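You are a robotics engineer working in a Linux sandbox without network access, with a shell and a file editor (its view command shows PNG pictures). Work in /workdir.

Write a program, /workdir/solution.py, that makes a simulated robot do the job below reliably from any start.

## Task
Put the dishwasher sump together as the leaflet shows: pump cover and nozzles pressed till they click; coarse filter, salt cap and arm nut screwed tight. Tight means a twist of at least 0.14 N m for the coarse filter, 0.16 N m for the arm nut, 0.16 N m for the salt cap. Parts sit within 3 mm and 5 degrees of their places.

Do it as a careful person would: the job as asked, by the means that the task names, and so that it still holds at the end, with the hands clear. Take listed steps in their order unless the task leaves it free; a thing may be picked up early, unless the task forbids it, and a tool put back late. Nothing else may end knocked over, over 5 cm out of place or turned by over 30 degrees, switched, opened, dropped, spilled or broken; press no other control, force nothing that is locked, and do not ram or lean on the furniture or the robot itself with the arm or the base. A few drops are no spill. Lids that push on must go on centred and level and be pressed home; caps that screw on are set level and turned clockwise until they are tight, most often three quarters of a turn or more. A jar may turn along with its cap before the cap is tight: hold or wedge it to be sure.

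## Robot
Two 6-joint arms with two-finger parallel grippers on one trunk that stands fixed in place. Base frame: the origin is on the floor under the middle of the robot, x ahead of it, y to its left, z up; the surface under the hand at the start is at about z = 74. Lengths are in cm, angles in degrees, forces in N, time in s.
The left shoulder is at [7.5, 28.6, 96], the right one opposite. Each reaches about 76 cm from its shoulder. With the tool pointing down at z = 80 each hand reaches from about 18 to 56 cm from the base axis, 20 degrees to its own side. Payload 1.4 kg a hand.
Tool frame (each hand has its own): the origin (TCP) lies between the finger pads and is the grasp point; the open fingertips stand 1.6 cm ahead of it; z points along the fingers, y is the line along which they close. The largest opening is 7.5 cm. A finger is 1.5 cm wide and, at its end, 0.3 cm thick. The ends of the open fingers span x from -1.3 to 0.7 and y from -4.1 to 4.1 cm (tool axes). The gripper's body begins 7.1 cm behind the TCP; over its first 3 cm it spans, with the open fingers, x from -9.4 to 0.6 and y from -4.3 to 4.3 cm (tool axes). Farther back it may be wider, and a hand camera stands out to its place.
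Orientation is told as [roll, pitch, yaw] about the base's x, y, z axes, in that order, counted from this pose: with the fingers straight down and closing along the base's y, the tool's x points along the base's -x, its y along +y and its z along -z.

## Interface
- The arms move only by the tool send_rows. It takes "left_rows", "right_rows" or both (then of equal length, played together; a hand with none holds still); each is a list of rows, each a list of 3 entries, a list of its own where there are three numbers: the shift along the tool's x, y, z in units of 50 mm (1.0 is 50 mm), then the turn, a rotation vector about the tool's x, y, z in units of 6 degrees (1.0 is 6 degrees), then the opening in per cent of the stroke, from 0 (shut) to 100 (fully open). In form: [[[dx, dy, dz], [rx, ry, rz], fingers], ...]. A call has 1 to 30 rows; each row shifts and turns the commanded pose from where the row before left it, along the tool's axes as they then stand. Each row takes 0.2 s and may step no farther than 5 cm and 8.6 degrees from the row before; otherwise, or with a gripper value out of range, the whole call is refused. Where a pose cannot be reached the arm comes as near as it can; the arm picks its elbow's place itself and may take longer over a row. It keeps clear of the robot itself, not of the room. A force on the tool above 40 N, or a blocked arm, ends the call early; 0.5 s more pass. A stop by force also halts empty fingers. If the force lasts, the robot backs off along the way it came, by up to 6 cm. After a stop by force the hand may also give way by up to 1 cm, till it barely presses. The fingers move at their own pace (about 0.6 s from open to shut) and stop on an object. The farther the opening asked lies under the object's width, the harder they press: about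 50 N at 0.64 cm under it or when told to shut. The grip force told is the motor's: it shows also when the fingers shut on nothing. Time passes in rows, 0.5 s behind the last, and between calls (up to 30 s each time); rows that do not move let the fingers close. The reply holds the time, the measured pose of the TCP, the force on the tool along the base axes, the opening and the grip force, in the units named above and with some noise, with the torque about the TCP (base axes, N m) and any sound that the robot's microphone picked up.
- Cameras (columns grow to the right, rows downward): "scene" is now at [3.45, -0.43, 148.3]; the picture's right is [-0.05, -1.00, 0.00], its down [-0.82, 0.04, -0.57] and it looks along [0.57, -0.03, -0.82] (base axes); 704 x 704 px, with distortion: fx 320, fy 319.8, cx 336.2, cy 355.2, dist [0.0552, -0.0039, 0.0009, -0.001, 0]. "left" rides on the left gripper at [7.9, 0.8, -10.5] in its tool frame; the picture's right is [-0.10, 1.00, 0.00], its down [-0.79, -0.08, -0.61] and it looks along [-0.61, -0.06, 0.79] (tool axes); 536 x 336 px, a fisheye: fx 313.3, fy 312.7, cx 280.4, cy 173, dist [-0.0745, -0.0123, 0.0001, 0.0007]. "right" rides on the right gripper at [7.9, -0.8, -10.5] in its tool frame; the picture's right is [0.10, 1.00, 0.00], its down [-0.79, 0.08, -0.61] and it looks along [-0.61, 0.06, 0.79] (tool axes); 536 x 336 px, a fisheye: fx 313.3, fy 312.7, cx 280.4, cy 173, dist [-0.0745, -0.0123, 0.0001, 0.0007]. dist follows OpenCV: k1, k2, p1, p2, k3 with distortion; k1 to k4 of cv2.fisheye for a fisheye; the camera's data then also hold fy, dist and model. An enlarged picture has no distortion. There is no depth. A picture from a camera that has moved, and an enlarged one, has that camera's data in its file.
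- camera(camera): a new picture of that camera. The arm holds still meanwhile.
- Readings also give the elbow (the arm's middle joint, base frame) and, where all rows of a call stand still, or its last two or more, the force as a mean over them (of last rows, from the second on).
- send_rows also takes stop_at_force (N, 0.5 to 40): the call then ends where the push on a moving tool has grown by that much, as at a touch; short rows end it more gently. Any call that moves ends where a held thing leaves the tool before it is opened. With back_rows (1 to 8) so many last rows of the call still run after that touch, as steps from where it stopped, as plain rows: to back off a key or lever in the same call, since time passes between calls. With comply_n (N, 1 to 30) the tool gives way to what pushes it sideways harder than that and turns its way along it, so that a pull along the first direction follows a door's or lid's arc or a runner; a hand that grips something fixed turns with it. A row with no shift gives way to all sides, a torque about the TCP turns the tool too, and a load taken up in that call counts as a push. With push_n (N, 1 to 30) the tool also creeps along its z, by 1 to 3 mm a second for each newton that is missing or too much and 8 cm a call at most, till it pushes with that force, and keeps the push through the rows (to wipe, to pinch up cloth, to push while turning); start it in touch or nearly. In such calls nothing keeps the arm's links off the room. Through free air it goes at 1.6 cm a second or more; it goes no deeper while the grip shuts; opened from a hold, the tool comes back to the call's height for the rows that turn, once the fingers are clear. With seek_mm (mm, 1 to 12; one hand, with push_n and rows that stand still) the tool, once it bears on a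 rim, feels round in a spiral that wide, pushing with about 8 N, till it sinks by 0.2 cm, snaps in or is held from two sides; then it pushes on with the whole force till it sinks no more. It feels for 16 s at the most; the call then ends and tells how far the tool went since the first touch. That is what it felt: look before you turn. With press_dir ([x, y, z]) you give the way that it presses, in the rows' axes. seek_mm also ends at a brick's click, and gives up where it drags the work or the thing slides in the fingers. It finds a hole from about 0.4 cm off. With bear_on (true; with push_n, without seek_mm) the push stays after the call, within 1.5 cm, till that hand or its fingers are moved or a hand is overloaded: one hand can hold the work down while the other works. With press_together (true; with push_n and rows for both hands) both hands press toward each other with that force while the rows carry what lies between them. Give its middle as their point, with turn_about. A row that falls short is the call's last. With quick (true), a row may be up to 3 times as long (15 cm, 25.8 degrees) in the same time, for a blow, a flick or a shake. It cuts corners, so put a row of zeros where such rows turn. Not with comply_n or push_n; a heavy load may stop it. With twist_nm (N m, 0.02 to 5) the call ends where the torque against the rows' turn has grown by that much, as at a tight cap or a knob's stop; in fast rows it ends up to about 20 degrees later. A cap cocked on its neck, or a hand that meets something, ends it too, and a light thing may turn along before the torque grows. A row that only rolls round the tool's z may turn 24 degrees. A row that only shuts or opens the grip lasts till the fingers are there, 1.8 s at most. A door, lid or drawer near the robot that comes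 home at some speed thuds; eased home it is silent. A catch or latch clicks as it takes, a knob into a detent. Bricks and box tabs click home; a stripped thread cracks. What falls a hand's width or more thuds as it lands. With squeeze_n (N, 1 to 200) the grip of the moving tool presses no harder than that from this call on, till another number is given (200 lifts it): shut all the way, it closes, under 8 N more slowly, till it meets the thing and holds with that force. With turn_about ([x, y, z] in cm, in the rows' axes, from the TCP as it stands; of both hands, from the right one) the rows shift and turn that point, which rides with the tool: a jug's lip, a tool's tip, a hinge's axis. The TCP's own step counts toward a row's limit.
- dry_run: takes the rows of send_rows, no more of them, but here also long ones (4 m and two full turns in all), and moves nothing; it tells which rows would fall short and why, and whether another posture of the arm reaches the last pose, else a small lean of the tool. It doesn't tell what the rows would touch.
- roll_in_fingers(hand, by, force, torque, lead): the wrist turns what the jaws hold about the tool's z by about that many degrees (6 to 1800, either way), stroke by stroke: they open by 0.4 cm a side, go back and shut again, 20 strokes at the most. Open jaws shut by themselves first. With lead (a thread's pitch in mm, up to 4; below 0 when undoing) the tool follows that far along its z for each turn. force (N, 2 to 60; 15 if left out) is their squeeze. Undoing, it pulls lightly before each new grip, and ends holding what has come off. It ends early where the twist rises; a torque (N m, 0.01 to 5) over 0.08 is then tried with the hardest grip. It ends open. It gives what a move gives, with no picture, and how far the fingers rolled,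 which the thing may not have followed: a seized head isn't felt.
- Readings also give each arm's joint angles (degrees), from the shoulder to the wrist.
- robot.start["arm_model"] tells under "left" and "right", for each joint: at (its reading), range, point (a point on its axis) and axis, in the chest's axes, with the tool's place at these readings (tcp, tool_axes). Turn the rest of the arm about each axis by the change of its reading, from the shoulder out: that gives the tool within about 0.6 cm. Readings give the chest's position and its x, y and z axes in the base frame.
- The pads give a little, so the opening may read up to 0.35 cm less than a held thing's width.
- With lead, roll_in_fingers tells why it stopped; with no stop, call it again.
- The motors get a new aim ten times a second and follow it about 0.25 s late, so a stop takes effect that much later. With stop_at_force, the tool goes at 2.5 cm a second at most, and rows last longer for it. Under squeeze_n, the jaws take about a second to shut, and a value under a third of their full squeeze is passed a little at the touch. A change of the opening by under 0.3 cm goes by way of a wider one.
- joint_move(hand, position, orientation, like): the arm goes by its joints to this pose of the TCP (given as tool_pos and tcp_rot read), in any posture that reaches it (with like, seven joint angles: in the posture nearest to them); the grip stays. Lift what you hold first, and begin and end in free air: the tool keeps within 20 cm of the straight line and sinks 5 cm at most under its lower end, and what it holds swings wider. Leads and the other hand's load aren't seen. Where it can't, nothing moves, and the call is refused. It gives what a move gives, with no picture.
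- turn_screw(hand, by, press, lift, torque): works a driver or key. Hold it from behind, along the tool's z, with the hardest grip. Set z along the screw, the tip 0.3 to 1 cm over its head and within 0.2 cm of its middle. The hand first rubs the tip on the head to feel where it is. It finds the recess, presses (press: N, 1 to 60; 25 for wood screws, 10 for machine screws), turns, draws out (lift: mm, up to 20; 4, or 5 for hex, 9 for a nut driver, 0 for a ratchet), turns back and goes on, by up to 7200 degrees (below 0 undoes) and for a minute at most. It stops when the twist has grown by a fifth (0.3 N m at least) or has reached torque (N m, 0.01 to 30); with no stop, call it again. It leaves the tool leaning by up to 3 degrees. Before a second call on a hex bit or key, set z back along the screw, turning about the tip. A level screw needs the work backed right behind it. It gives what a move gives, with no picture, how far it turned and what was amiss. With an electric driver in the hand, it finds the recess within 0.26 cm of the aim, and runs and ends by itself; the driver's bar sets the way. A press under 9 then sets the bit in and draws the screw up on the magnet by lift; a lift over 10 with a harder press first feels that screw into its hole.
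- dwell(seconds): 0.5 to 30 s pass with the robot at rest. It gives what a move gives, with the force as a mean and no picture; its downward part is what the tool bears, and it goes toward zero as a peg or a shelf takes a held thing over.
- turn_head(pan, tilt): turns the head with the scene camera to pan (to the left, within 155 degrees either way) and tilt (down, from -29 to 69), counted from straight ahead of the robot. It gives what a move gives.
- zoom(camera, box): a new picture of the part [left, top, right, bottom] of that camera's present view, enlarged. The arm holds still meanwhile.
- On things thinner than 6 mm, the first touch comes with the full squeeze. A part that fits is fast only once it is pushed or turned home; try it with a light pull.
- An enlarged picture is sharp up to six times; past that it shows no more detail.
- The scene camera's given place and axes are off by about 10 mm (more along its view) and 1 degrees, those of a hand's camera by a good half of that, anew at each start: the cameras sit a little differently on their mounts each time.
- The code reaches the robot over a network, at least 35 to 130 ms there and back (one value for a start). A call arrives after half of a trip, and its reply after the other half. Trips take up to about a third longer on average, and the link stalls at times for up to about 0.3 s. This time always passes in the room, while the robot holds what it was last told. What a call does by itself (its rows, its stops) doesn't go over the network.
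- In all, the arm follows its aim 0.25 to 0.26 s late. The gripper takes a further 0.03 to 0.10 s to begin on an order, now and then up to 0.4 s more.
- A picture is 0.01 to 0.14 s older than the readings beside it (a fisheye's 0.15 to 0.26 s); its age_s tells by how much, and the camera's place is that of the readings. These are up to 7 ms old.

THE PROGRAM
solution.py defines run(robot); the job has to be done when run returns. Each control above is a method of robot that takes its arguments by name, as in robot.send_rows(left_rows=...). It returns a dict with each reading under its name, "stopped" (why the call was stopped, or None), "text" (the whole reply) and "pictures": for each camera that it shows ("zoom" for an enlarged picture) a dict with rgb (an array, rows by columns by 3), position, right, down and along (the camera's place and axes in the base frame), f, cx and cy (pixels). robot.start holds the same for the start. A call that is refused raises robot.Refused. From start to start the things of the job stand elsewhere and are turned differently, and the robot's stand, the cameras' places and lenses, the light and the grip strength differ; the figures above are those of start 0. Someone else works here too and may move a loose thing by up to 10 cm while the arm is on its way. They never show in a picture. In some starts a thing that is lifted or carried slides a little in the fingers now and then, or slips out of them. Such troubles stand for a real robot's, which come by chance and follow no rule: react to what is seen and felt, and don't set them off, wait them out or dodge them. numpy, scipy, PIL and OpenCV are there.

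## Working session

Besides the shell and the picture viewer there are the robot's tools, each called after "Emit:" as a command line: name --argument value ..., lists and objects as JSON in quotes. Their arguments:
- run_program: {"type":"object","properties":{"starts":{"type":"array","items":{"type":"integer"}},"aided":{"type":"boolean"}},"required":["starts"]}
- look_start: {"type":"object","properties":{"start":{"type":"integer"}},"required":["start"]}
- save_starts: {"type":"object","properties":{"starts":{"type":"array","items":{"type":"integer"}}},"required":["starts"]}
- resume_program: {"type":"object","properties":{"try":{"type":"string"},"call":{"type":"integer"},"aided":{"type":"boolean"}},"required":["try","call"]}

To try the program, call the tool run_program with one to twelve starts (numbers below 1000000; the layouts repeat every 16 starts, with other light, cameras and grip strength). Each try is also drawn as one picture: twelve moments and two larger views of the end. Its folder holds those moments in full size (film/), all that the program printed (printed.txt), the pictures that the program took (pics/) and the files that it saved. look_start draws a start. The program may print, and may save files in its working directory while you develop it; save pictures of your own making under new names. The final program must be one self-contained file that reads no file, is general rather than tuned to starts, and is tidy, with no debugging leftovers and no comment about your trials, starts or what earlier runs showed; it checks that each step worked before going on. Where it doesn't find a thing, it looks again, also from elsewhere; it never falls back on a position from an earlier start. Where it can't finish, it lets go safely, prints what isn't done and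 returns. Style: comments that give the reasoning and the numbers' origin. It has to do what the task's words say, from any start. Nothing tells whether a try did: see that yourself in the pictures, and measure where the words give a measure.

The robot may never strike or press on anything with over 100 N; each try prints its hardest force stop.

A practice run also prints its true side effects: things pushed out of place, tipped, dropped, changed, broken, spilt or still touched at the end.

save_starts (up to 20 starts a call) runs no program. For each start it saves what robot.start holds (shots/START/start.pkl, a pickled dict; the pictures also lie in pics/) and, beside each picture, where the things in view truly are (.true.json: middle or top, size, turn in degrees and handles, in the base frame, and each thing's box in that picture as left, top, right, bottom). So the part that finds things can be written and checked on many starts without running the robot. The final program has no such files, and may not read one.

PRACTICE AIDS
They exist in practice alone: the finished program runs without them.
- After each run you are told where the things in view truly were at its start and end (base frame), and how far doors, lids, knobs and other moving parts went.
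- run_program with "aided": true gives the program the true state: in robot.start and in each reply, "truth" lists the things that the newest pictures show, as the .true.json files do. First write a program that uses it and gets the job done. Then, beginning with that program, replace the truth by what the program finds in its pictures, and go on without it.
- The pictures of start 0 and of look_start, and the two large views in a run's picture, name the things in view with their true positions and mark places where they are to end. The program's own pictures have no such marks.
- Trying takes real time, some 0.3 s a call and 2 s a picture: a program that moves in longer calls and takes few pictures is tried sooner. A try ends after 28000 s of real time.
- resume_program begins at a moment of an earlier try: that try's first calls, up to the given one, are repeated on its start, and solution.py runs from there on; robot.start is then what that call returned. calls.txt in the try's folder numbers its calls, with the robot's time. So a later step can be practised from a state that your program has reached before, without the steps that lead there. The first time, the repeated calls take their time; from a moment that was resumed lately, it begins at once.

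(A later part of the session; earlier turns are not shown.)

```bash
cd /workdir && cat src/00_head.txt src/10_geometry.py src/20_shape.py src/30_view.py src/40_fit.py
```

```text
"""Puts the dishwasher sump together in the order of its leaflet.

Every part has a small model of its edges and its colour. The scene camera finds the parts; the
hand cameras then fit the same models to close pictures of the part, of the part in the fingers,
and of the sump. The arms' readings are off by millimetres and degrees, so each sighting also
teaches the arm its error there. Parts are lowered in stages, pressed until a click is heard or
screwed until the twist stops the hand, and each is looked at on its seat before the next is taken.
"""
import collections
import contextlib
import dataclasses
import functools
import itertools

import cv2
import numpy as np
from scipy.linalg import block_diag
from scipy.spatial.transform import Rotation

# ----------------------------------------------------------------------------------------------
# Geometry. Lengths are in cm, angles in radians, poses are 4 x 4 matrices.
# ----------------------------------------------------------------------------------------------
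DEG = np.pi / 180
UP = np.array([0.0, 0.0, 1.0])
inv = np.linalg.inv
norm = np.linalg.norm


def rotation(vector):
    return cv2.Rodrigues(np.asarray(vector, float))[0]


def rotvec(matrix):
    return Rotation.from_matrix(matrix[:3, :3]).as_rotvec()


def turned(angle):
    return rotation([0, 0, angle])


def frame(axes=None, origin=(0, 0, 0)):
    pose = np.eye(4)
    if axes is not None:
        pose[:3, :3] = axes[:3, :3]
    pose[:3, 3] = origin
    return pose


def upright(x, y, z, yaw=0.0):
    return frame(turned(yaw), (x, y, z))


def shifted(pose, shift):
    return frame(pose, pose[:3, 3] + shift)


def nudged(pose, step):
    """The pose shifted by step[:3] and turned about its own origin by step[3:]."""
    return frame(rotation(step[3:]) @ pose[:3, :3], pose[:3, 3] + step[:3])


def offset(pose, base):
    """The step that nudges base into pose."""
    return np.r_[pose[:3, 3] - base[:3, 3], rotvec(pose[:3, :3] @ base[:3, :3].T)]


def apply(pose, points):
    return np.asarray(points, float) @ pose[:3, :3].T + pose[:3, 3]


def yaw_of(pose):
    return np.arctan2(pose[1, 0] - pose[0, 1], pose[0, 0] + pose[1, 1])


def tilt_of(pose):
    return np.arccos(np.clip(pose[2, 2], -1, 1))


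def wrapped(angle, period=2 * np.pi):
    return (angle + period / 2) % period - period / 2


def best_first(entries):
    """Entries that begin with their score, sorted by it."""
    return sorted(entries, key=lambda entry: -entry[0])


def unit(vectors):
    return vectors / np.maximum(norm(vectors, axis=-1, keepdims=True), 1e-12)


class Shape:
    """A rigid thing as the cameras see it: points along its edges, and the surfaces that hide."""

    def __init__(self, spacing):
        self.spacing = spacing
        self.points = np.zeros((0, 3))
        self.tangents = np.zeros((0, 3))
        self.bands = []     # turned surfaces: x, y, r0, z0, r1, z1
        self.flanks = []    # those of them whose outline shows
        self.blocks = []    # lowest and highest corner
        self.spheres = []   # height of the centre, radius

    def _along(self, length):
        count = max(2, int(length / self.spacing + 0.37))
        return (np.arange(count)[:, None] + 0.5) / count

    def _add(self, points, tangents):
        self.points = np.vstack([self.points, points])
        self.tangents = np.vstack([self.tangents, np.broadcast_to(tangents, points.shape)])
        return self

    def lines(self, *corners):
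        corners = np.array(corners, float)
        for a, b in zip(corners, corners[1:]):
            self._add(a + (b - a) * self._along(norm(b - a)), unit(b - a))
        return self

    def rectangle(self, x0, x1, y0, y1, z):
        return self.lines((x0, y0, z), (x1, y0, z), (x1, y1, z), (x0, y1, z), (x0, y0, z))

    def box(self, x, y, z0, z1, solid=True):
        """A centred box that reaches x and y to either side, with its twelve edges."""
        for corner in itertools.product((-x, x), (-y, y)):
            self.lines((*corner, z0), (*corner, z1))
        self.rectangle(-x, x, -y, y, z0).rectangle(-x, x, -y, y, z1)
        return self.block(-x, x, -y, y, z0, z1) if solid else self

    def circle(self, radius, z, at=(0, 0)):
        angle = 2 * np.pi * self._along(max(2 * np.pi * radius, 16 * self.spacing))
        cos, sin = np.cos(angle), np.sin(angle)
        return self._add(np.hstack([cos, sin, 0 * cos]) * radius + (*at, z),
                         np.hstack([-sin, cos, 0 * cos]))

    def block(self, x0, x1, y0, y1, z0, z1):
        self.blocks.append(((x0, y0, z0), (x1, y1, z1)))
        return self

    def sphere(self, z, radius):
        self.spheres.append((z, radius))
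        return self

    def lathe(self, profile, at=(0, 0), faint=()):
        """A turned body from its (radius, height) corners; the faint ones show no usable edge."""
        for index, (radius, z) in enumerate(profile):
            if radius > 0 and index not in faint:
                self.circle(radius, z, at)
        for (r0, z0), (r1, z1) in zip(profile, profile[1:]):
            self.bands.append((*at, r0, z0, r1, z1))
            if z1 - z0 > 0.25:
                self.flanks.append((*at, r0, z0, r1, z1))
        return self

    def hull(self):
        """Up to about 120 points that mark out the room that the thing takes."""
        balls = [z * UP + radius * np.vstack([np.eye(3), -np.eye(3)]) for z, radius in self.spheres]
        return np.vstack([self.points[::len(self.points) // 120 + 1], *balls])

    def middle(self):
        return UP * self.hull[:, 2].max() / 2

    def reach(self):
        return norm(self.hull[:, :2], axis=1).max()

    def size(self):
        return norm(self.hull - self.middle, axis=1).max()

    def centred(self, axes, centre):
        return frame(axes, centre - axes[:3, :3] @ self.middle)

    def lying(self, axes, spot):
        """The pose with these axes in which it touches the level of spot, its middle over that."""
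        depth = -((np.vstack([self.points, self.hull]) - self.middle) @ axes[2, :3]).min()
        return self.centred(axes, spot + depth * UP)

    def distance(self, points):
        """How far points (any leading axes) are from the surface; below zero inside a block."""
        nearest = np.full(points.shape[:-1], np.inf)
        for low, high in self.blocks:
            out = np.maximum(low - points, points - high)
            nearest = np.minimum(nearest, norm(np.maximum(out, 0), axis=-1) + np.minimum(out.max(-1), 0))
        for x, y, r0, z0, r1, z1 in self.bands:
            r, z = np.hypot(points[..., 0] - x, points[..., 1] - y) - r0, points[..., 2] - z0
            share = np.clip((r * (r1 - r0) + z * (z1 - z0)) / ((r1 - r0) ** 2 + (z1 - z0) ** 2), 0, 1)
            nearest = np.minimum(nearest, np.hypot(r - share * (r1 - r0), z - share * (z1 - z0)))
        for z, radius in self.spheres:
            nearest = np.minimum(nearest, norm(points - z * UP, axis=-1) - radius)
        return nearest

    def edges(self, eye):
        """Edge points and their directions, with the outlines of round bodies seen from eye."""
        points, tangents = [self.points], [self.tangents]
        for x, y, r0, z0, r1, z1 in self.flanks:
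            cosine = (r0 + (r1 - r0) * (eye[2] - z0) / (z1 - z0)) / np.hypot(eye[0] - x, eye[1] - y)
            for side in (-1, 1) if abs(cosine) < 0.9 else ():
                angle = np.arctan2(eye[1] - y, eye[0] - x) + side * np.arccos(cosine)
                out = np.array([np.cos(angle), np.sin(angle), 0])
                a, b = out * r0 + (x, y, z0), out * r1 + (x, y, z1)
                points.append(a + (b - a) * self._along(z1 - z0))
                tangents.append(np.broadcast_to(unit(b - a), points[-1].shape))
        for z, radius in self.spheres:
            away = eye - z * UP
            across = unit(np.cross(away, (0.6, 0.8, 0)))
            upward = np.cross(unit(away), across)
            angle = 2 * np.pi * self._along(2 * np.pi * radius)
            ratio = radius ** 2 / (away @ away)
            points.append(z * UP + away * ratio + radius * np.sqrt(1 - ratio)
                          * (np.cos(angle) * across + np.sin(angle) * upward))
            tangents.append(np.cos(angle) * upward - np.sin(angle) * across)
        return np.vstack(points), np.vstack(tangents)

    def hides(self, eye, points, skin=0.04):
        """Which of the points lie behind a surface by more than skin, seen from eye."""
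        ray = unit(eye - points)
        ray[np.abs(ray) < 1e-9] = 1e-9
        reach = norm(eye - points, axis=1)
        hidden = np.zeros(len(points), bool)
        dx, dy, dz = ray.T
        for low, high in self.blocks:
            a, b = (low - points) / ray, (high - points) / ray
            enter, leave = np.minimum(a, b).max(1), np.maximum(a, b).min(1)
            hidden |= (leave > enter + 0.04) & (leave > skin) & (enter < reach)
        for x, y, r0, z0, r1, z1 in self.bands:
            px, py, pz = (points - (x, y, z0)).T
            if abs(z1 - z0) < 0.01:
                t = -pz / dz
                r = np.hypot(px + t * dx, py + t * dy)
                hidden |= (t > skin) & (t < reach) & ((r - r0) * (r - r1) < 0)
                continue
            slope = (r1 - r0) / (z1 - z0)
            r = r0 + slope * pz
            a = dx * dx + dy * dy - (slope * dz) ** 2 + 1e-12
            b = px * dx + py * dy - r * slope * dz
            root = b * b - a * (px * px + py * py - r * r)
            for sign in (-1, 1):
                t = (sign * np.sqrt(np.abs(root)) - b) / a
                share = (pz + t * dz) / (z1 - z0)
                hidden |= (root > 0) & (t > skin) & (t < reach) & (share > 0) & (share < 1)
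        for z, radius in self.spheres:
            t = ((z * UP - points) * ray).sum(1)
            hidden |= (t > skin) & (norm(points + t[:, None] * ray - z * UP, axis=1) < radius)
        return hidden


class View:
    """An enlarged picture, which is a plain pinhole view, and where its camera is thought to be."""

    def __init__(self, picture, pose):
        self.rgb = np.asarray(picture["rgb"])
        self.size = self.rgb.shape[0]
        self.f = float(picture["f"])
        self.centre = np.array([picture["cx"], picture["cy"]], float) - 0.5
        self.pose = pose
        self.blind = np.zeros(self.rgb.shape[:2], np.uint8)    # where the robot itself shows
        # The square root lifts edges in the dark tub to the weight of those on the bright table;
        # colour counts more than brightness, because shadows have none.
        red, green, blue = cv2.split(20 * np.sqrt(self.rgb.astype(np.float32) + 8))
        self.image = cv2.merge([cv2.GaussianBlur((red + green + blue) / 3, (0, 0), 0.6),
                                cv2.GaussianBlur(0.9 * (red - green), (0, 0), 0.9),
                                cv2.GaussianBlur(0.3 * (red + green - 2 * blue), (0, 0), 0.9)])
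        self._maps = {}

    def project(self, points):
        """Pixels of points that are given in the camera's frame."""
        return self.centre + self.f * points[..., :2] / np.maximum(points[..., 2:], 0.1)

    def pixels(self, points):
        return self.project(apply(inv(self.pose), points))

    def ground(self, pixels, z):
        """Where the rays through these pixels meet the height z."""
        flat = (np.asarray(pixels, float) - self.centre) / self.f
        rays = flat @ self.pose[:3, :2].T + self.pose[:3, 2]
        return self.pose[:3, 3] + rays * (z - self.pose[2, 3]) / rays[..., 2:]

    def shows(self, pixels, margin=4):
        inside = ((pixels > margin) & (pixels < self.size - 1 - margin)).all(-1)
        index = np.clip(pixels, 0, self.size - 1).astype(int)
        return inside & (self.blind[index[..., 1], index[..., 0]] == 0)

    def edges(self, things, others=()):
        """The visible edge points and directions of things, a list of (shape, pose).

        others may hide them. Edges that pass close behind another thing are left out too,
        because it is just how the two stand to each other that is not yet known."""
        eye = self.pose[:3, 3]
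        found = [(pose, *shape.edges(apply(inv(pose), eye))) for shape, pose in things]
        points = np.vstack([apply(pose, p) for pose, p, _ in found])
        tangents = np.vstack([t @ pose[:3, :3].T for pose, _, t in found])
        keep = self.shows(self.pixels(points)) & ((points - eye) @ self.pose[:3, 2] > 3)
        keep &= np.abs((unit(points - eye) * tangents).sum(1)) < 0.97
        points, tangents = points[keep], tangents[keep]
        beside = [0.12 * sign * self.pose[:3, axis] for axis in (0, 1) for sign in (-1, 1)]
        for group, shifts, skin in ((things, [0], 0.04), (others, beside, 0.5)):
            for (shape, pose), shift in itertools.product(group, shifts):
                back = inv(pose)
                keep = ~shape.hides(apply(back, eye), apply(back, points + shift), skin)
                points, tangents = points[keep], tangents[keep]
        return points, tangents

    def outline(self, points, tangents):
        """Pixels and unit normals of edge points."""
        pixels = self.pixels(points)
        along = unit(self.pixels(points + 0.01 * tangents) - pixels)
        return pixels, along[:, ::-1] * (1, -1)

    def crossings(self, pixels, normals, reach, count=5):
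        """The strongest edges along each normal: their distances and strengths (0 to 1)."""
        steps = np.arange(-reach - 2, reach + 3, dtype=np.float32)
        total = 0
        for aside in (-2.4, -1.2, 0, 1.2, 2.4):
            grid = ((pixels + aside * normals[:, ::-1] * (1, -1))[:, None]
                    + steps[:, None] * normals[:, None]).astype(np.float32)
            total = total + cv2.remap(self.image, grid, None, cv2.INTER_LINEAR,
                                      borderMode=cv2.BORDER_REPLICATE)
        slope = norm(total[:, 2:] - total[:, :-2], axis=2) / 10
        before, here, after = slope[:, :-2], slope[:, 1:-1], slope[:, 2:]
        peaks = np.where((here >= before) & (here > after), here, 0)
        places = steps[2:-2] + 0.5 * (after - before) / np.maximum(2 * here - before - after, 1e-6)
        order = np.argsort(-peaks, axis=1)[:, :count]
        peaks = np.take_along_axis(peaks, order, 1)
        places = np.where(peaks > 0, np.take_along_axis(places, order, 1), 99)
        peaks = np.maximum(peaks - 0.6, 0)    # the cameras' grain gives slopes up to about 0.6
        return places, peaks / (peaks + 1.5)

    def tints(self):
        """Brightness, redness and blueness as logarithms."""
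        red, green, blue = cv2.split(np.log(cv2.GaussianBlur(self.rgb.astype(np.float32), (0, 0), 1) + 8))
        return cv2.merge([green, red - green, blue - green])

    def mat(self):
        """The tints of the table's mat, which fills most of a wide picture."""
        return np.median(self.tints[self.size // 4:-self.size // 4:4, ::4], axis=(0, 1))

    def tints_at(self, pixels):
        """Counted from those of the mat, which takes out the light and the colour cast."""
        index = np.clip(np.round(pixels), 0, self.size - 1).astype(int)
        return self.tints[index[..., 1], index[..., 0]] - self.mat

    def likeness(self, colour, pixels, shade=0.35):
        """How like the colour the picture is at these pixels (0 to 1, over the last axis but one)."""
        miss = self.tints_at(pixels) - colour
        leeway = 0.06 + 0.3 * norm(colour[1:])    # a glint pales a strong colour
        hue = np.exp(-0.5 * (miss[..., 1:] ** 2).sum(-1) / leeway ** 2).mean(-1)
        return hue * np.exp(-0.5 * (miss[..., 0].mean(-1) / shade) ** 2)

    def lattice(self, step):
        return np.mgrid[:self.size:step, :self.size:step].T

    def edge_maps(self, slack):
        """For eight directions: how near each pixel is to an edge that runs that way (0 to 1)."""
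        if slack not in self._maps:
            image = cv2.GaussianBlur(self.image, (0, 0), 0.9)
            gx, gy = (cv2.Sobel(image, cv2.CV_32F, a, 1 - a) / 8 for a in (1, 0))
            xx, yy, xy = (gx * gx).sum(2), (gy * gy).sum(2), (gx * gy).sum(2)
            strength = np.maximum(np.hypot(xx - yy, 2 * xy) ** 0.5 - 0.7, 0)
            strength /= strength + 1.2
            angle = 0.5 * np.arctan2(2 * xy, xx - yy)
            disc = cv2.getStructuringElement(cv2.MORPH_ELLIPSE, (2 * (slack // 2) + 1,) * 2)
            maps = []
            for direction in np.arange(8) * np.pi / 8:
                agrees = np.clip(1.8 - np.abs(wrapped(angle - direction, np.pi)) / 0.24, 0, 1)
                spread = cv2.dilate((strength * agrees).astype(np.float32), disc)
                maps.append(cv2.GaussianBlur(spread, (0, 0), 0.4 * slack))
            self._maps[slack] = np.array(maps)
        return self._maps[slack]

    def match(self, pixels, normals, slack):
        """How well outlines (any leading axes, then points) lie on edges of the picture."""
        direction = np.round(np.arctan2(normals[..., 1], normals[..., 0]) * 8 / np.pi).astype(int) % 8
        index = np.clip(np.round(pixels), 0, self.size - 1).astype(int)
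        near = self.edge_maps(slack)[direction, index[..., 1], index[..., 0]]
        return np.where(self.shows(pixels, 1), near, 0.15).mean(-1)


# quality: share of the visible edges that were found; spread: covariance of a nudge of the pose.
Fit = collections.namedtuple("Fit", "pose quality spread count")


def doubt(across, height, tilt, yaw):
    """A covariance for nudges, from standard deviations in cm and degrees."""
    return np.diag([across, across, height, tilt * DEG, tilt * DEG, yaw * DEG]) ** 2 + 1e-10 * np.eye(6)


def lever(arm):
    """Turns a nudge about one point into the same motion told about a point arm further on."""
    matrix = np.eye(6)
    matrix[:3, 3:] = np.cross(arm, np.eye(3))
    return matrix


def normal_motion(view, points, normals, pivot):
    """How far each edge point moves along its normal, in pixels, per unit of a nudge about pivot."""
    local = apply(inv(view.pose), points)
    depth = local[:, 2:]
    inward = -(normals * local[:, :2]).sum(1, keepdims=True) / depth
    by_shift = view.f / depth * np.hstack([normals, inward]) @ view.pose[:3, :3].T
    return np.hstack([by_shift, np.cross(points - pivot, by_shift)])


def likely_poses(view, parts, pose, prior, others, count):
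    """A random search through the prior that narrows down; gives the few best distinct poses."""
    points, tangents = view.edges([(shape, pose @ place) for shape, place in parts], others)
    if len(points) < 12:
        return []
    random = np.random.default_rng(0)
    some = random.permutation(len(points))[:220]
    points = points[some]
    normals = view.outline(points, tangents[some])[1]
    root = np.linalg.cholesky(prior)
    motion = normal_motion(view, points, normals, pose[:3, 3]) @ root / np.sqrt(len(points))
    _, gains, axes = np.linalg.svd(motion, full_matrices=False)
    root = root @ axes.T
    draws = 1.2 * random.standard_normal((int(np.clip(np.prod(1 + gains / 1.5) * 12, 300, 6000)), 6))
    for slack in (11, 7, 3) if gains[0] > 6 else (5, 3):
        steps = draws @ root.T
        turns = Rotation.from_rotvec(-steps[:, 3:]).as_matrix()
        pixels = view.pixels((points - pose[:3, 3]) @ turns + (pose[:3, 3] + steps[:, :3])[:, None])
        order = np.argsort(0.003 * (draws ** 2).sum(1) - view.match(pixels, normals, slack))[:400]
        best = []
        while len(order) and len(best) < 24:
            best.append(order[0])
            order = order[norm((draws[order] - draws[order[0]]) * gains, axis=1) > 1 + slack / 3]
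        kept = draws[best]
        scatter = random.standard_normal((50, *kept.shape)) * np.minimum(0.2 * slack / gains, 0.6)
        draws = np.vstack([kept, (kept + scatter).reshape(-1, 6)])
    return [nudged(pose, root @ draw) for draw in kept[:count]]


def snapped(views, parts, pose, guess, prior, others, widths=(3.0, 1.5, 0.8)):
    """Pulls the model's edges on to the nearest edges of the pictures, ever more choosily."""
    stiffness = inv(prior)
    for width in widths:
        motions, places, strengths, weights = [], [], [], []
        for view in views:
            points, tangents = view.edges([(shape, pose @ place) for shape, place in parts], others)
            if len(points) < 8:
                continue
            pixels, normals = view.outline(points, tangents)
            motions.append(normal_motion(view, points, normals, pose[:3, 3]))
            place, strength = view.crossings(pixels, normals, int(3 * width) + 2)
            places.append(place)
            strengths.append(strength)
            # Points less than 8 pixels apart share their errors, so they share their weight.
            apart = np.median(norm(np.diff(pixels, axis=0), axis=1))
            weights.append(np.full(len(points), min(apart / 8, 1)))
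        if not motions:
            return Fit(guess, 0.0, prior, 0)
        motion, place, strength, weight = map(np.concatenate, (motions, places, strengths, weights))
        step, gone = np.zeros(6), offset(pose, guess)
        for narrowing in (1, 1, 0.8, 0.8, 0.65, 0.65):
            miss = place - (motion @ step)[:, None]
            pull = strength ** 2 * np.exp(-0.5 * (miss / (width * narrowing)) ** 2)
            pull *= (weight / (pull.sum(1) + 0.15) / (width * narrowing) ** 2)[:, None]
            known = stiffness + motion.T @ (motion * pull.sum(1, keepdims=True))
            step = np.linalg.solve(known, motion.T @ (pull * place).sum(1) - stiffness @ gone)
        pose = nudged(pose, step)
    miss = place - (motion @ step)[:, None]
    found = (np.minimum(strength / 0.5, 1) * np.exp(-0.5 * miss ** 2)).max(1)
    return Fit(pose, np.average(found, weights=weight), inv(known), len(found))


def fitted(views, parts, guess, prior, others=(), tries=3):
    """The pose near guess at which parts, a list of (shape, place), best explain the pictures."""
    starts = [guess] + likely_poses(views[0], parts, guess, prior, others, tries)
    fits = [snapped(views, parts, start, guess, prior, others) for start in starts]
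    most = max(fit.count for fit in fits) + 1

    def merit(fit):
        gone = offset(fit.pose, guess)
        return fit.quality * (fit.count / most) ** 0.3 - 0.002 * gone @ np.linalg.solve(prior, gone)

    return max(fits, key=merit)
```

```bash
cd /workdir && cat src/50_kit.py src/60_search.py src/70_arm.py
```

```text
# ----------------------------------------------------------------------------------------------
# The kit. Its sizes were measured by fitting these same models to close pictures from many sides.
# Every thing has its origin in the middle of its foot, z up and x along its length or its rib.
# ----------------------------------------------------------------------------------------------
TABLE = 74.0

# Places on the sump, whose x points to the salt neck's end and whose y points away from the robot.
FLOOR, DECK = 1.2, 5.2
BALL_SEAT, PUMP, STUD = (-9.75, -3.6), (-9.05, 2.21), (-2.74, -0.49)
SPINDLE, NECK = (3.57, 1.83), (10.59, -3.96)
INNER_HOLE, OUTER_HOLE = 4.77, 8.44    # from the middle of the nozzle arm
SIEVE_REST = (-1.75, 0.47, -1.4)       # the block on which the sieve is laid out, from the sieve


def sump_shape():
    shape = Shape(0.3).box(14.25, 7.77, 0.1, DECK, solid=False).block(-14.25, 14.25, -7.77, 7.77, 0, FLOOR)
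    shape.rectangle(-12.77, 6.29, -5.98, 5.98, DECK).rectangle(-12.77, 6.29, -5.98, 5.98, FLOOR)
    shape.block(-14.25, -12.77, -7.77, 7.77, 0, DECK).block(6.29, 14.25, -7.77, 7.77, 0, DECK)
    shape.block(-14.25, 14.25, -7.77, -5.98, 0, DECK).block(-14.25, 14.25, 5.98, 7.77, 0, DECK)
    for at, outer, inner, foot, top in ((PUMP, 2.48, 2.15, FLOOR, 2.35), (STUD, 2.97, 2.55, FLOOR, 1.87),
                                        (BALL_SEAT, 1.25, 0.52, FLOOR, 1.96), (NECK, 1.93, 1.47, DECK, 6.57)):
        shape.lathe([(outer, foot), (outer, top), (inner, top), (inner, foot)], at, faint=(0, 3))
    shape.lathe([(0.24, FLOOR), (0.24, 2.82), (0, 2.82)], PUMP, faint=(0,))
    shape.lathe([(0.283, FLOOR), (0.283, 2.82), (0, 2.82)], STUD, faint=(0,))
    return shape.lathe([(1.305, FLOOR), (1.305, 8.87), (0.694, 8.87), (0.694, 11.85), (0.496, 11.85),
                        (0.496, 13.13), (0, 13.13)], SPINDLE, faint=(4,))


def sieve_shape():
    """The sieve's origin is in its collar. Its dots are the best edges that it has."""
    shape = Shape(0.25).block(-10.6, 9.6, -6.1, 7.1, 0, 0.17)
    shape.rectangle(-10.57, 9.57, -6.06, 7.06, 0.35).rectangle(-10.18, 9.18, -5.67, 6.7, 0.35)
    shape.lathe([(2.92, 0.18), (2.92, 1.2), (2.64, 1.2), (2.64, 0.18)], faint=(0, 3))
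    for x, y in itertools.product(2 * np.arange(9) - 8.32, 2 * np.arange(5) - 3.07):
        if np.hypot(x, y) > 3.6 and np.hypot(x - 6.3, y - 2.3) > 2.3:
            shape.circle(0.75, 0.18, (x, y))
    return shape.circle(1.4, 0.18, np.subtract(SPINDLE, STUD))


def coarse_filter_shape():
    shape = Shape(0.15).box(1.965, 0.37, 6, 7.33)
    for z in (1.26, 2.54, 3.74, 4.7):    # the hoops of its lattice
        shape.circle(1.81, z)
    return shape.lathe([(1.804, 0.11), (1.804, 5.51), (2.394, 5.51), (2.394, 5.9), (2.295, 6), (0, 6)], faint=(1,))


def nozzle_arm_shape():
    shape = Shape(0.15).box(10.15, 1.233, 0.125, 1.353, solid=False).block(-10.15, 10.15, -1.23, 1.23, 0.125, 1.25)
    for x in (-OUTER_HOLE, -INNER_HOLE, INNER_HOLE, OUTER_HOLE):
        shape.circle(0.388, 1.26, (x, 0))    # the foot of the hole's chamfer
    return shape.lathe([(1.678, 0.125), (1.678, 2), (0.707, 2), (0.707, 0)], faint=(0, 3))


def nozzle_shape():
    return Shape(0.07).lathe([(0, 0.08), (0.388, 0.08), (0.388, 0.7), (0.736, 0.7), (0.736, 1.78), (0.544, 1.99),
                              (0.17, 1.99), (0, 1.99)], faint=(2,))


# A way to take an upright thing. width: between the pads; lowest: how far down on the thing the
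# fingertips may come; yaws: the ways that the fingers may lean, in the thing's frame (None: any
# way); along: the thing's x at the pads; seats: whether the fingers leave room for seating it.
Grip = collections.namedtuple("Grip", "width lowest yaws along seats", defaults=(None, 0.0, True))
RIB_ENDS, RIB_SIDES = (-np.pi / 2, np.pi / 2), (0, np.pi)
PAST_SIEVE = tuple(np.arange(50, 131, 10) * DEG)    # at other yaws the sieve hides the sump from the camera

# A way to take a thing however it lies. height: the thing's z at the pads; across: the thing's
# axis along which they close ("r": any diameter).
Clamp = collections.namedtuple("Clamp", "width height across along", defaults=("r", 0.0))


@dataclasses.dataclass(eq=False)
class Thing:
    name: str
    shape: Shape
    colour: tuple              # as View.tints_at gives it
    paint: tuple               # radius and height of a circle on which that colour shows
    period: float = 0.0        # the turn after which it looks the same again (0: it is round)
    grips: list = ()
    clamps: list = ()
    pose: np.ndarray = None    # None while it is not known
    stray: bool = False        # it is not known to stand upright
    fast: bool = False         # it has clicked, or its thread has caught
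    tried: tuple = ()          # the tool's axes in the grasps that have not got it seated
    backdrop: dict = None      # the last scene pictures in which it stood where it was expected

    @property
    def model(self):
        return self.shape, self.pose

    @property
    def centre(self):
        return apply(self.pose, self.shape.middle)


def make_kit():
    def lathe(spacing, profile, *faint):
        return Shape(spacing).lathe(profile, faint=faint)

    impeller = lathe(0.1, [(1.8, 0.05), (1.8, 0.28), (0.7, 0.28), (0.7, 2), (0.33, 2), (0.33, 0.05), (1.8, 0.05)], 2, 6)
    cover = lathe(0.15, [(2.88, 0.1), (2.88, 1.86), (2.78, 1.98), (0, 1.98)]).circle(2.88, 1.66).box(1.78, 0.24, 1.98, 3.1)
    fine = lathe(0.15, [(2.46, 0.16), (2.46, 5.02), (2.835, 5.02), (2.835, 6), (2.248, 6), (2.025, 5.81), (2.025, 0)], 1, 6)
    cap = lathe(0.12, [(2.448, 0.03), (2.448, 1.31), (2.438, 1.647), (2.29, 1.8), (0, 1.8)])
    ring = lathe(0.1, [(1.3, 0.08), (1.3, 0.8), (0.733, 0.8), (0.733, 0)], 3)
    nut = lathe(0.1, [(1.494, 0.477), (1.494, 1.5), (0.533, 1.5), (0.533, 0)], 3)
    things = [
        Thing("sump", sump_shape(), (-0.2, 0.13, 0.11), (6.9, DECK), 2 * np.pi),
        Thing("peg board", Shape(0.3).box(10.5, 6.2, 0, 1.3), (0.13, 0.31, -0.21), (5.5, 1.3), np.pi),
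        Thing("sieve rest", Shape(0.3).box(5.75, 5, 0, 1.4), (0.13, 0.31, -0.21), (4, 1.4), np.pi),
        Thing("valve ball", Shape(0.08).sphere(0.9, 0.9), (-0.29, 0.8, -0.66), (0.4, 1.1), 0,
              [Grip(1.8, 0.45)], [Clamp(1.8, 0.9)]),
        Thing("pump impeller", impeller, (0.11, 0.15, 0.07), (1.2, 0.5), 0,
              [Grip(1.4, 1.25)], [Clamp(1.4, 1.4), Clamp(3.6, 0.2)]),
        Thing("pump cover", cover, (0.43, 0.14, 0.09), (2.3, 1.93), np.pi,
              [Grip(3.6, 2.15, RIB_ENDS), Grip(5.8, 0.5, seats=False)], [Clamp(5.8, 1.1)]),
        Thing("flat sieve", sieve_shape(), (-0.4, 0.16, 0.09), (5, 0.28), 2 * np.pi,
              [Grip(5.9, 0.45, PAST_SIEVE), Grip(5.9, 0.45, seats=False)]),
        Thing("fine filter", fine, (-0.27, -0.34, 0.6), (2.5, 6), 0,
              [Grip(5.67, 5.25)], [Clamp(4.92, 3.2), Clamp(4.92, 1), Clamp(5.67, 5.5)]),
        Thing("coarse filter", coarse_filter_shape(), (-0.28, 0.1, 0.15), (1.6, 6), np.pi,
              [Grip(4.0, 6.35, RIB_ENDS), Grip(0.75, 6.35, RIB_SIDES), Grip(4.8, 5.15, seats=False)],
              [Clamp(3.6, 3.7), Clamp(3.6, 1), Clamp(4.8, 5.75)]),
        Thing("salt cap", cap, (-0.03, -0.42, 0.15), (1.7, 1.8), 0,
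              [Grip(4.9, 0.4)], [Clamp(4.9, 0.9)]),
        Thing("thrust ring", ring, (0.51, 0.15, 0.09), (1.03, 0.8), 0,
              [Grip(2.55, 0.15)], [Clamp(2.55, 0.4)]),
        Thing("nozzle arm", nozzle_arm_shape(), (0.18, 0.11, 0.15), (1.05, 1.9), np.pi, [Grip(3.35, 1.45)],
              [Clamp(width, 0.7, across, x) for width, across in ((2.55, "y"), (1.4, "z")) for x in (-6, -3, 3, 6)]),
        Thing("arm nut", nut, (-0.67, 0.13, 0.16), (1.0, 1.5), 0,
              [Grip(2.95, 0.58)], [Clamp(2.95, 0.9)])]
    for name, colour in (("yellow", (0.3, 0.31, -1.03)), ("green", (-0.07, -0.44, -0.34))):
        things += [Thing(f"{name} nozzle {number}", nozzle_shape(), colour, (0.5, 1.7), 0,
                         [Grip(1.5, 0.9)], [Clamp(1.5, 1.3), Clamp(1.95, 1, "z")]) for number in (1, 2)]
    return {thing.name: thing for thing in things}


# place: of the seated part, in the frame of its mate; gates: how high above that place it is when
# its foot meets a rim that it has to pass; thread: how high it is where its thread starts;
# lead: how far a turn draws it down; hole: the point of the part that meets the rims.
Step = collections.namedtuple("Step", "part place gates clicks thread lead mate hole",
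                              defaults=(False, 0, 0, "sump", (0, 0, 0)))

# The leaflet's steps, in its order. The outer nozzles go last: each nozzle steers the freely
# turning arm while it is held, and the outer ones do that with the longer lever.
STEPS = [
    Step("valve ball", (*BALL_SEAT, 1.6), (0.5,)),
    Step("pump impeller", (*PUMP, FLOOR), (1.7,)),
    Step("pump cover", (*PUMP, 1.8), (0.6,), clicks=True),
    Step("flat sieve", (*STUD, DECK), (8.0, 3.8), hole=(*np.subtract(SPINDLE, STUD), 0)),
    Step("fine filter", (*STUD, 1.4), (5.0, 0.5)),
    Step("coarse filter", (*STUD, 1.9), (5.5, 1.05), thread=0.7, lead=0.3),
    Step("salt cap", (*NECK, 5.3), (1.3,), thread=0.65, lead=0.4),
    Step("thrust ring", (*SPINDLE, 9.0), (4.2, 2.9)),
    Step("nozzle arm", (*SPINDLE, 9.8), (3.4, 2.1)),
    Step("arm nut", (*SPINDLE, 11.9), (1.3,), thread=0.9, lead=0.15),
    *(Step(f"{colour} nozzle {number}", (side * hole, 0, 0.64), (0.7,), clicks=True, mate="nozzle arm")
      for colour, hole in (("green", INNER_HOLE), ("yellow", OUTER_HOLE)) for number, side in ((1, -1), (2, 1)))]


# ----------------------------------------------------------------------------------------------
# Finding things with the scene camera.
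# ----------------------------------------------------------------------------------------------
def zoomed(robot, camera, lens, points):
    """An enlarged picture that holds the points, which are given in the camera's frame."""
    off_axis = np.arctan2(norm(points[:, :2], axis=1), points[:, 2])
    radius = np.tan(np.minimum(off_axis, 1.2)) if camera == "scene" else off_axis
    pixels = unit(points[:, :2]) * lens["f"] * radius[:, None] + (lens["cx"], lens["cy"])
    size = np.array(lens["rgb"].shape[1::-1])
    half = max(np.ptp(pixels, axis=0).max(), size[0] / 6) / 2    # sharp up to six times
    half = np.minimum(half, size / 2)
    middle = np.clip((pixels.min(0) + pixels.max(0)) / 2, half, size - half)
    box = [int(round(side)) for side in (*(middle - half), *(middle + half))]
    return robot.zoom(camera=camera, box=box)["pictures"]["zoom"]


def told_pose(picture):
    axes = np.array([picture["right"], picture["down"], picture["along"]]).T
    return frame(Rotation.from_matrix(axes).as_matrix(), picture["position"])


def corners_of(region):
    return np.array([(x, y, TABLE) for x in region[:2] for y in region[2:]], float)


def cube(centre, half):
    return centre + half * np.array(list(itertools.product((-1, 1), repeat=3)))


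def paint_of(thing):
    """Points at which the upright thing shows its colour: a small ring, and a stricter set."""
    shape, (radius, height) = thing.shape, thing.paint
    angle = np.arange(20) * np.pi / 10
    ring = np.c_[radius * np.cos(angle), radius * np.sin(angle), 0 * angle + height]
    if shape.reach < 5:
        return ring, ring
    # A long thing must show its colour all along its border: the sieve's holes alone have enough
    # edges to match any outline.
    top = shape.hull[np.abs(shape.hull[:, 2] - height) < 0.7]
    return ring, top - 0.5 * np.sign(top) * (1, 1, 0)


def judged(view, thing, pose, others):
    """How well the picture shows the thing standing about as pose (0 to 1), and its better pose."""
    fit = snapped([view], [(thing.shape, np.eye(4))], pose, pose, doubt(0.4, 0.02, 0.2, 6), others)
    colour = view.likeness(thing.colour, view.pixels(apply(fit.pose, paint_of(thing)[1])))
    return fit.quality * colour ** 0.5 * min(1, fit.count / 40), upright(*fit.pose[:3, 3], yaw_of(fit.pose))


def searched(view, thing, spots, others):
    """Tries the upright thing on all spots and turned every way. Gives the best (score, pose)s."""
    ring, paint = paint_of(thing)
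    colour = view.likeness(thing.colour, view.pixels(spots[:, None] + ring))
    spots = spots[np.argsort(-colour)[:min(2500, (colour > max(0.25, 0.6 * colour.max())).sum())]]
    reach, random, tried = thing.shape.reach, np.random.default_rng(0), []
    tiles = np.floor(spots[:, :2] / (12 + 3 * reach)) @ (1, 100)    # within a tile the same edges show
    for tile, yaw in itertools.product(np.unique(tiles), np.arange(0, thing.period + 1e-6, 0.6 / reach)):
        here = spots[tiles == tile]
        colour = view.likeness(thing.colour, view.pixels(here[:, None] + paint[::len(paint) // 25 + 1] @ turned(-yaw)))
        here, colour = here[colour > 0.4], colour[colour > 0.4]
        if not len(here):
            continue
        points, tangents = view.edges([(thing.shape, upright(*here[0], yaw))])
        if len(points) < 12:
            continue
        some = random.permutation(len(points))[:70]
        normals = view.outline(points[some], tangents[some])[1]
        pixels = view.pixels(points[some] + (here - here[0])[:, None])
        scores = view.match(pixels, normals, 5 if reach > 5 else 3) * colour ** 0.5
        tried += [(scores[index], *here[index], yaw) for index in np.argsort(-scores)[:40]]
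    tried, found = np.array(sorted(tried, reverse=True)), []
    while len(tried) and len(found) < 5:
        found.append(judged(view, thing, upright(*tried[0, 1:]), others))
        apart = tried - tried[0]
        tried = tried[(norm(apart[:, 1:3], axis=1) > 0.8 + 0.1 * reach)
                      | (np.abs(wrapped(apart[:, 4], thing.period or 1)) > 0.5)]
    return best_first(found)


# ----------------------------------------------------------------------------------------------
# The arms.
# ----------------------------------------------------------------------------------------------
OPEN = 7.5
JOINTS = (0, 1, 3, 4, 5, 6)    # of the seven readings, the third is always zero
JOINT_STIFFNESS = 100 * np.array([80, 80, 80, 10, 10, 10])    # N cm per radian, from pressing on the sump
DOWN = np.diag([-1.0, 1.0, -1.0])    # the tool's axes at roll, pitch and yaw 0

# A finger, from pictures of it, in sections: z, its x from and to, its y from and to (counted
# outward from half the opening).
FINGER = np.array([(1.7, -0.65, 0.67, -0.04, 0.2), (-1.29, -3.4, 0.8, 0.1, 0.62),
                   (-4.92, -8.0, 0.76, 0.25, 2.16), (-6.7, -10.0, 0.7, 0.3, 2.4)])


class Mishap(Exception):
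    """A step went wrong in a way that a fresh look and another try may put right."""


def leaning(yaw, pitch):
    """Tool axes with the fingers leaning out by pitch toward yaw, and closing on the level."""
    return turned(yaw) @ rotation([0, -pitch, 0]) @ DOWN


def between(start, end, stride):
    """Poses along the straight way, no farther apart than stride; 1 cm counts as 2.5 degrees."""
    step = offset(end, start)
    count = int(max(norm(step[:3]), norm(step[3:]) / (2.5 * DEG)) / stride) + 1
    return [nudged(start, step * (index + 1) / count) for index in range(count)]


def finger_outlines(opening):
    shape = Shape(0.1)
    for side, line in itertools.product((-1, 1), (
            [(0.67, 0.18, 1.445), (0.795, 0.62, -1.29), (0.755, 2.16, -4.92)], [(0.62, 0.02, 1.58), (0.62, 0.15, 1.58)],
            [(0.5, -0.04, 1.6), (-0.63, 0.01, 1.79)], [(-0.78, -0.035, 1.525), (-4.26, 0.16, -2.23)])):
        shape.lines(*[(x, side * (y + opening / 2), z) for x, y, z in line])
    return shape


class ReadingError:
    """Learns from sightings how the true pose of a tool differs from the read one.

    It is a Gaussian process over nudges. Its smooth part holds the scene camera's error (fixed
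    in the room), the arm's sag (turning with the shoulder) and the hand camera's error (fixed in
    the tool); its rough part makes the newest sighting nearby count most."""

    def __init__(self, base):
        self.base = base
        self.sightings = []    # read pose, nudge to the seen pose, its covariance

    def _features(self, pose):
        way = pose[:3, 3] - self.base
        shoulder = turned(np.arctan2(way[1], way[0]))
        room = lever(pose[:3, 3] - (50, 0, TABLE)) @ doubt(1.8, 1.0, 0.7, 1.0) ** 0.5
        smooth = np.hstack([room, np.kron(np.diag([0.5, 3 * DEG]), shoulder),
                            np.kron(np.diag([0.1, 0.7 * DEG]), pose[:3, :3])])
        return smooth, np.r_[pose[:3, 3], 10 * pose[:3, :3].ravel()]

    def _kernel(self, these, those):
        (a, here), (b, there) = (zip(*features) for features in (these, those))
        apart = norm(np.array(here)[:, None] - there, axis=2)
        return np.vstack(a) @ np.vstack(b).T + np.kron(np.exp(-apart / 40), doubt(0.3, 0.3, 0.8, 0.8))

    def learn(self, read, seen, spread):
        place = self._features(read)[1]
        self.sightings = [old for old in self.sightings[-40:] if norm(self._features(old[0])[1] - place) > 2.5]
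        self.sightings.append((read, offset(seen, read), spread + doubt(0.005, 0.005, 0.03, 0.03)))
        reads, nudges, spreads = zip(*self.sightings)
        self.known = [self._features(pose) for pose in reads]
        self.inverse = inv(self._kernel(self.known, self.known) + block_diag(*spreads))
        self.weights = self.inverse @ np.concatenate(nudges)

    def nudge(self, read):
        return self._kernel([self._features(read)], self.known) @ self.weights if self.sightings else np.zeros(6)

    def spread(self, read):
        here = [self._features(read)]
        if not self.sightings:
            return self._kernel(here, here)
        link = self._kernel(here, self.known)
        return self._kernel(here, here) - link @ self.inverse @ link.T


class Arm:
    """One arm with its gripper and camera. Poses are true ones unless they are called read or aim."""

    def __init__(self, robot, side):
        self.robot, self.side = robot, side
        start = robot.start
        self.links, self.chest = start["arm_model"][side], np.array(start["chest position"])
        self.base = (self.chest + self.links["point"][0]) * (1, 1, 0)
        self.error = ReadingError(self.base)
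        self.heard = ""
        self._note(start)
        self.aim = self.read          # the commanded pose, from which rows count
        self.astray = False           # whether that is only a guess
        self.lag = np.zeros(6)        # by how much the aim has to lead the reading
        self.thrust = np.zeros(6)     # by how much more it leads in order to press down
        self.opening = OPEN
        self.lens = start["pictures"][side]
        self.mount = inv(self.read) @ told_pose(self.lens)
        self.mat = None               # the mat's tints, as this camera sees them
        self.load, self.hold = None, None    # what is held, and its pose in the tool's frame
        self.grasp = None                    # the tool's pose in the load's frame when it was taken

    def _note(self, reply):
        self.reply = reply
        axes = Rotation.from_euler("xyz", reply[self.side + "_tcp_rot"], degrees=True).as_matrix() @ DOWN
        self.read = frame(axes, reply[self.side + "_tool_pos"])
        self.width = reply[self.side + "_gripper_width"]
        self.heard += str(reply.get("heard", ""))
        self.force = np.array(reply.get(self.side + "_mean force") or reply[self.side + "_ft_force"])    #dev
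        self.twist = reply[self.side + "_ft_torque"][2]    #dev
        if extra(reply): note("  !!", extra(reply))

    @property
    def pose(self):
        return nudged(self.read, self.error.nudge(self.read))

    @property
    def held(self):
        """The pose of the load."""
        return self.pose @ self.hold

    @property
    def yaw(self):
        """Toward where the fingers lean."""
        return np.arctan2(-self.pose[0, 1], self.pose[1, 1])

    def read_for(self, pose):
        read = nudged(pose, -self.error.nudge(self.read))
        for _ in range(2):
            read = nudged(pose, -self.error.nudge(read))
        return read

    def bearing(self, point):
        return np.arctan2(point[1] - self.base[1], point[0] - self.base[0])

    def posture(self, poses):
        """Shoulder-to-wrist stretch, and the wrist's pitch, yaw and roll, for any number of poses.

        From arm_model: links of 26.4 and 25.2 cm that start 2 cm off the base axis, 7.3 cm on to the
        wrist's yaw axis, 16.7 cm more to the TCP, which lies 4.4 cm off the roll axis."""
        poses = np.asarray(poses)
        origin = poses[..., :3, 3]
        somewhere = origin.reshape(-1, 3)[0]
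        nudge = self.error.nudge(poses if poses.ndim == 2 else frame(leaning(self.bearing(somewhere), 0.5), somewhere))
        x, y, z = np.moveaxis(rotation(-nudge[3:]) @ poses[..., :3, :3], -1, 0)
        wrist = origin - nudge[:3] - 16.7 * z - 4.4 * x - self.base
        ahead = unit(wrist * (1, 1, 0))
        along = lambda a, b: (a * b).sum(-1)
        aside = np.cross(UP, ahead)
        lean = np.arctan2(along(z, ahead), -z[..., 2])
        out = along(wrist, ahead) - 7.3 * np.sin(lean) - 2
        rise = wrist[..., 2] + 7.3 * np.cos(lean) - self.chest[2]
        stretch = np.hypot(out, rise)
        forearm = np.arctan2(rise, out) - np.arccos(np.minimum((stretch ** 2 + 25.2 ** 2 - 26.4 ** 2) / (50.4 * stretch), 1))
        return (stretch, forearm - lean + 76.2 * DEG, np.arcsin(np.clip(along(z, aside), -1, 1)),
                np.arctan2(along(x, aside), along(y, aside)))

    def play(self, aims, **options):
        """Sends the aim through these poses. Gives whether a twist that was asked for ended that."""
        for first in range(0, len(aims), 30):
            rows = []
            for aim in aims[first:first + 30]:
                step, self.aim = inv(self.aim) @ aim, aim
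                rows.append([(step[:3, 3] / 5).round(6).tolist(), (rotvec(step) / (6 * DEG)).round(6).tolist(),
                             100 * self.opening / OPEN])
            self._note(self.robot.send_rows(**{self.side + "_rows": rows}, **options))
            stopped = self.reply["stopped"]
            if stopped or "out of reach" in self.reply["text"]:
                # The robot has then set the aim back to about where the tool is.
                self.aim, self.lag, self.thrust, self.astray = self.read, np.zeros(6), np.zeros(6), True
                if not stopped or "torque grew" not in stopped:
                    raise Mishap(f"the {self.side} arm fell short: {stopped or 'out of reach'}")
                return True
        return False

    def renew_aim(self):
        """After a stop the aim is known only roughly; a joint move, in free air, sets it outright."""
        angles = Rotation.from_matrix(self.read[:3, :3] @ DOWN).as_euler("xyz", degrees=True)
        with contextlib.suppress(self.robot.Refused):
            reply = self.robot.joint_move(hand=self.side, position=self.read[:3, 3].tolist(), orientation=angles.tolist(),
                                          like=self.reply[self.side + "_joint angles"])
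            self.aim, self.astray = self.read, bool(reply["stopped"])
            self._note(reply)

    def give(self):
        """The lead of the aim at which the fingertips press straight down with 1 N.

        The wrist is much softer than the shoulder, so merely aiming lower would also push outward."""
        moved, columns = np.eye(4), []
        for joint in JOINTS:
            axis, point = moved[:3, :3] @ self.links["axis"][joint], apply(moved, self.links["point"][joint])
            columns.append(np.r_[np.cross(axis, self.read[:3, 3] - self.chest - point), axis])
            turn = rotation(axis * DEG * (self.reply[self.side + "_joint angles"][joint] - self.links["at"][joint]))
            moved = frame(turn, point - turn @ point) @ moved
        down = -self.read[:3, :3] @ self.pose[2, :3]
        torques = np.array(columns) @ np.r_[down, np.cross(self.read[:3, :3] @ PINCH, down)]
        return torques / JOINT_STIFFNESS @ columns

    def move(self, *poses, stride=3.0, push=0.0, rest=0, **options):
        """Goes through the poses in straight lines, eases into the last and stays for rest rows."""
        self.thrust = push * self.give()
        aims = [self.aim]
        for pose in poses:
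            aims += between(aims[-1], nudged(self.read_for(pose), self.lag + self.thrust), stride)
        return self.play(aims[1:-1] + between(aims[-2], aims[-1], 1.0) + rest * aims[-1:], **options)

    def make_up(self, point, across=0.8, height=0.7, turn=0.3):
        """Lets later moves make up these shares of what the last one missed by at the point.

        Part of each miss is chance, and a turn of the hand reverses joints, whose friction then
        upsets the place: so less than the whole is made up, and least of the turn."""
        to_point = lever(point - self.pose[:3, 3])
        miss = to_point @ (offset(self.aim, self.read) - self.thrust - self.lag)
        self.lag += inv(to_point) @ (miss * (across, across, height, turn, turn, turn))
        most = np.repeat((1.2, 2.5 * DEG), 3)    # more than this is no friction but something in the way
        self.lag = np.clip(self.lag, -most, most)

    def shut(self, pose):
        """Softly: a pad that meets a fixed part first would jolt the arm with the whole squeeze.

        Even so it shakes the joints loose, and about a third of the lag, which was friction, goes."""
        self.lag = 0.65 * self.lag
        self.move(pose)
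        self.opening = 0.0
        self.play([self.aim], squeeze_n=22)    # a row that does nothing else waits for the fingers

    def release(self):
        """Takes the strain out of the arm, so that it does not spring away, and opens a little."""
        self.lag = np.zeros(6)
        self.move(self.pose, stride=0.8)
        self.opening, self.load = min(self.width + 2 * PLAY + 0.15, OPEN), None
        self.play([self.aim])

    def look(self, points):
        """An enlarged picture of these points, with the hand itself masked out."""
        tool = self.pose
        local = apply(inv(tool @ self.mount), points)
        view = View(zoomed(self.robot, self.side, self.lens, local), tool @ self.mount)
        bodies = [list(itertools.product((-10, 0.7), (-9, 9), (-5.8, -9)))]
        for side, index in itertools.product((-1, 1), range(len(FINGER) - 1)):
            bodies.append([(x, side * (y + self.width / 2), row[0])
                           for row in FINGER[index:index + 2] for x in row[1:3] for y in row[3:]])
        for body in bodies:
            cv2.fillConvexPoly(view.blind, cv2.convexHull(view.pixels(apply(tool, body)).astype(np.int32)), 1)
        view.blind, view.mat = cv2.dilate(view.blind, np.ones((7, 7), np.uint8)), self.mat
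        return view

    def find_mount(self):
        """Finds where the camera truly sits from how it sees the open fingers."""
        tips = list(itertools.product((-3, 1), (-5, 5), (-3, 3)))
        view = View(zoomed(self.robot, self.side, self.lens, apply(inv(self.mount), tips)), self.mount)
        prior = doubt(0.5, 0.5, 0.6, 0.6)
        prior[:3, :3] += np.outer(self.mount[:3, 2], self.mount[:3, 2])    # 1 cm more along its view
        fit = fitted([view], [(finger_outlines(self.width), np.eye(4))], np.eye(4), prior)
        note(self.side, "mount", fit.quality)
        if fit.quality > 0.6:
            self.mount = inv(fit.pose) @ self.mount
        return fit.quality > 0.6
```

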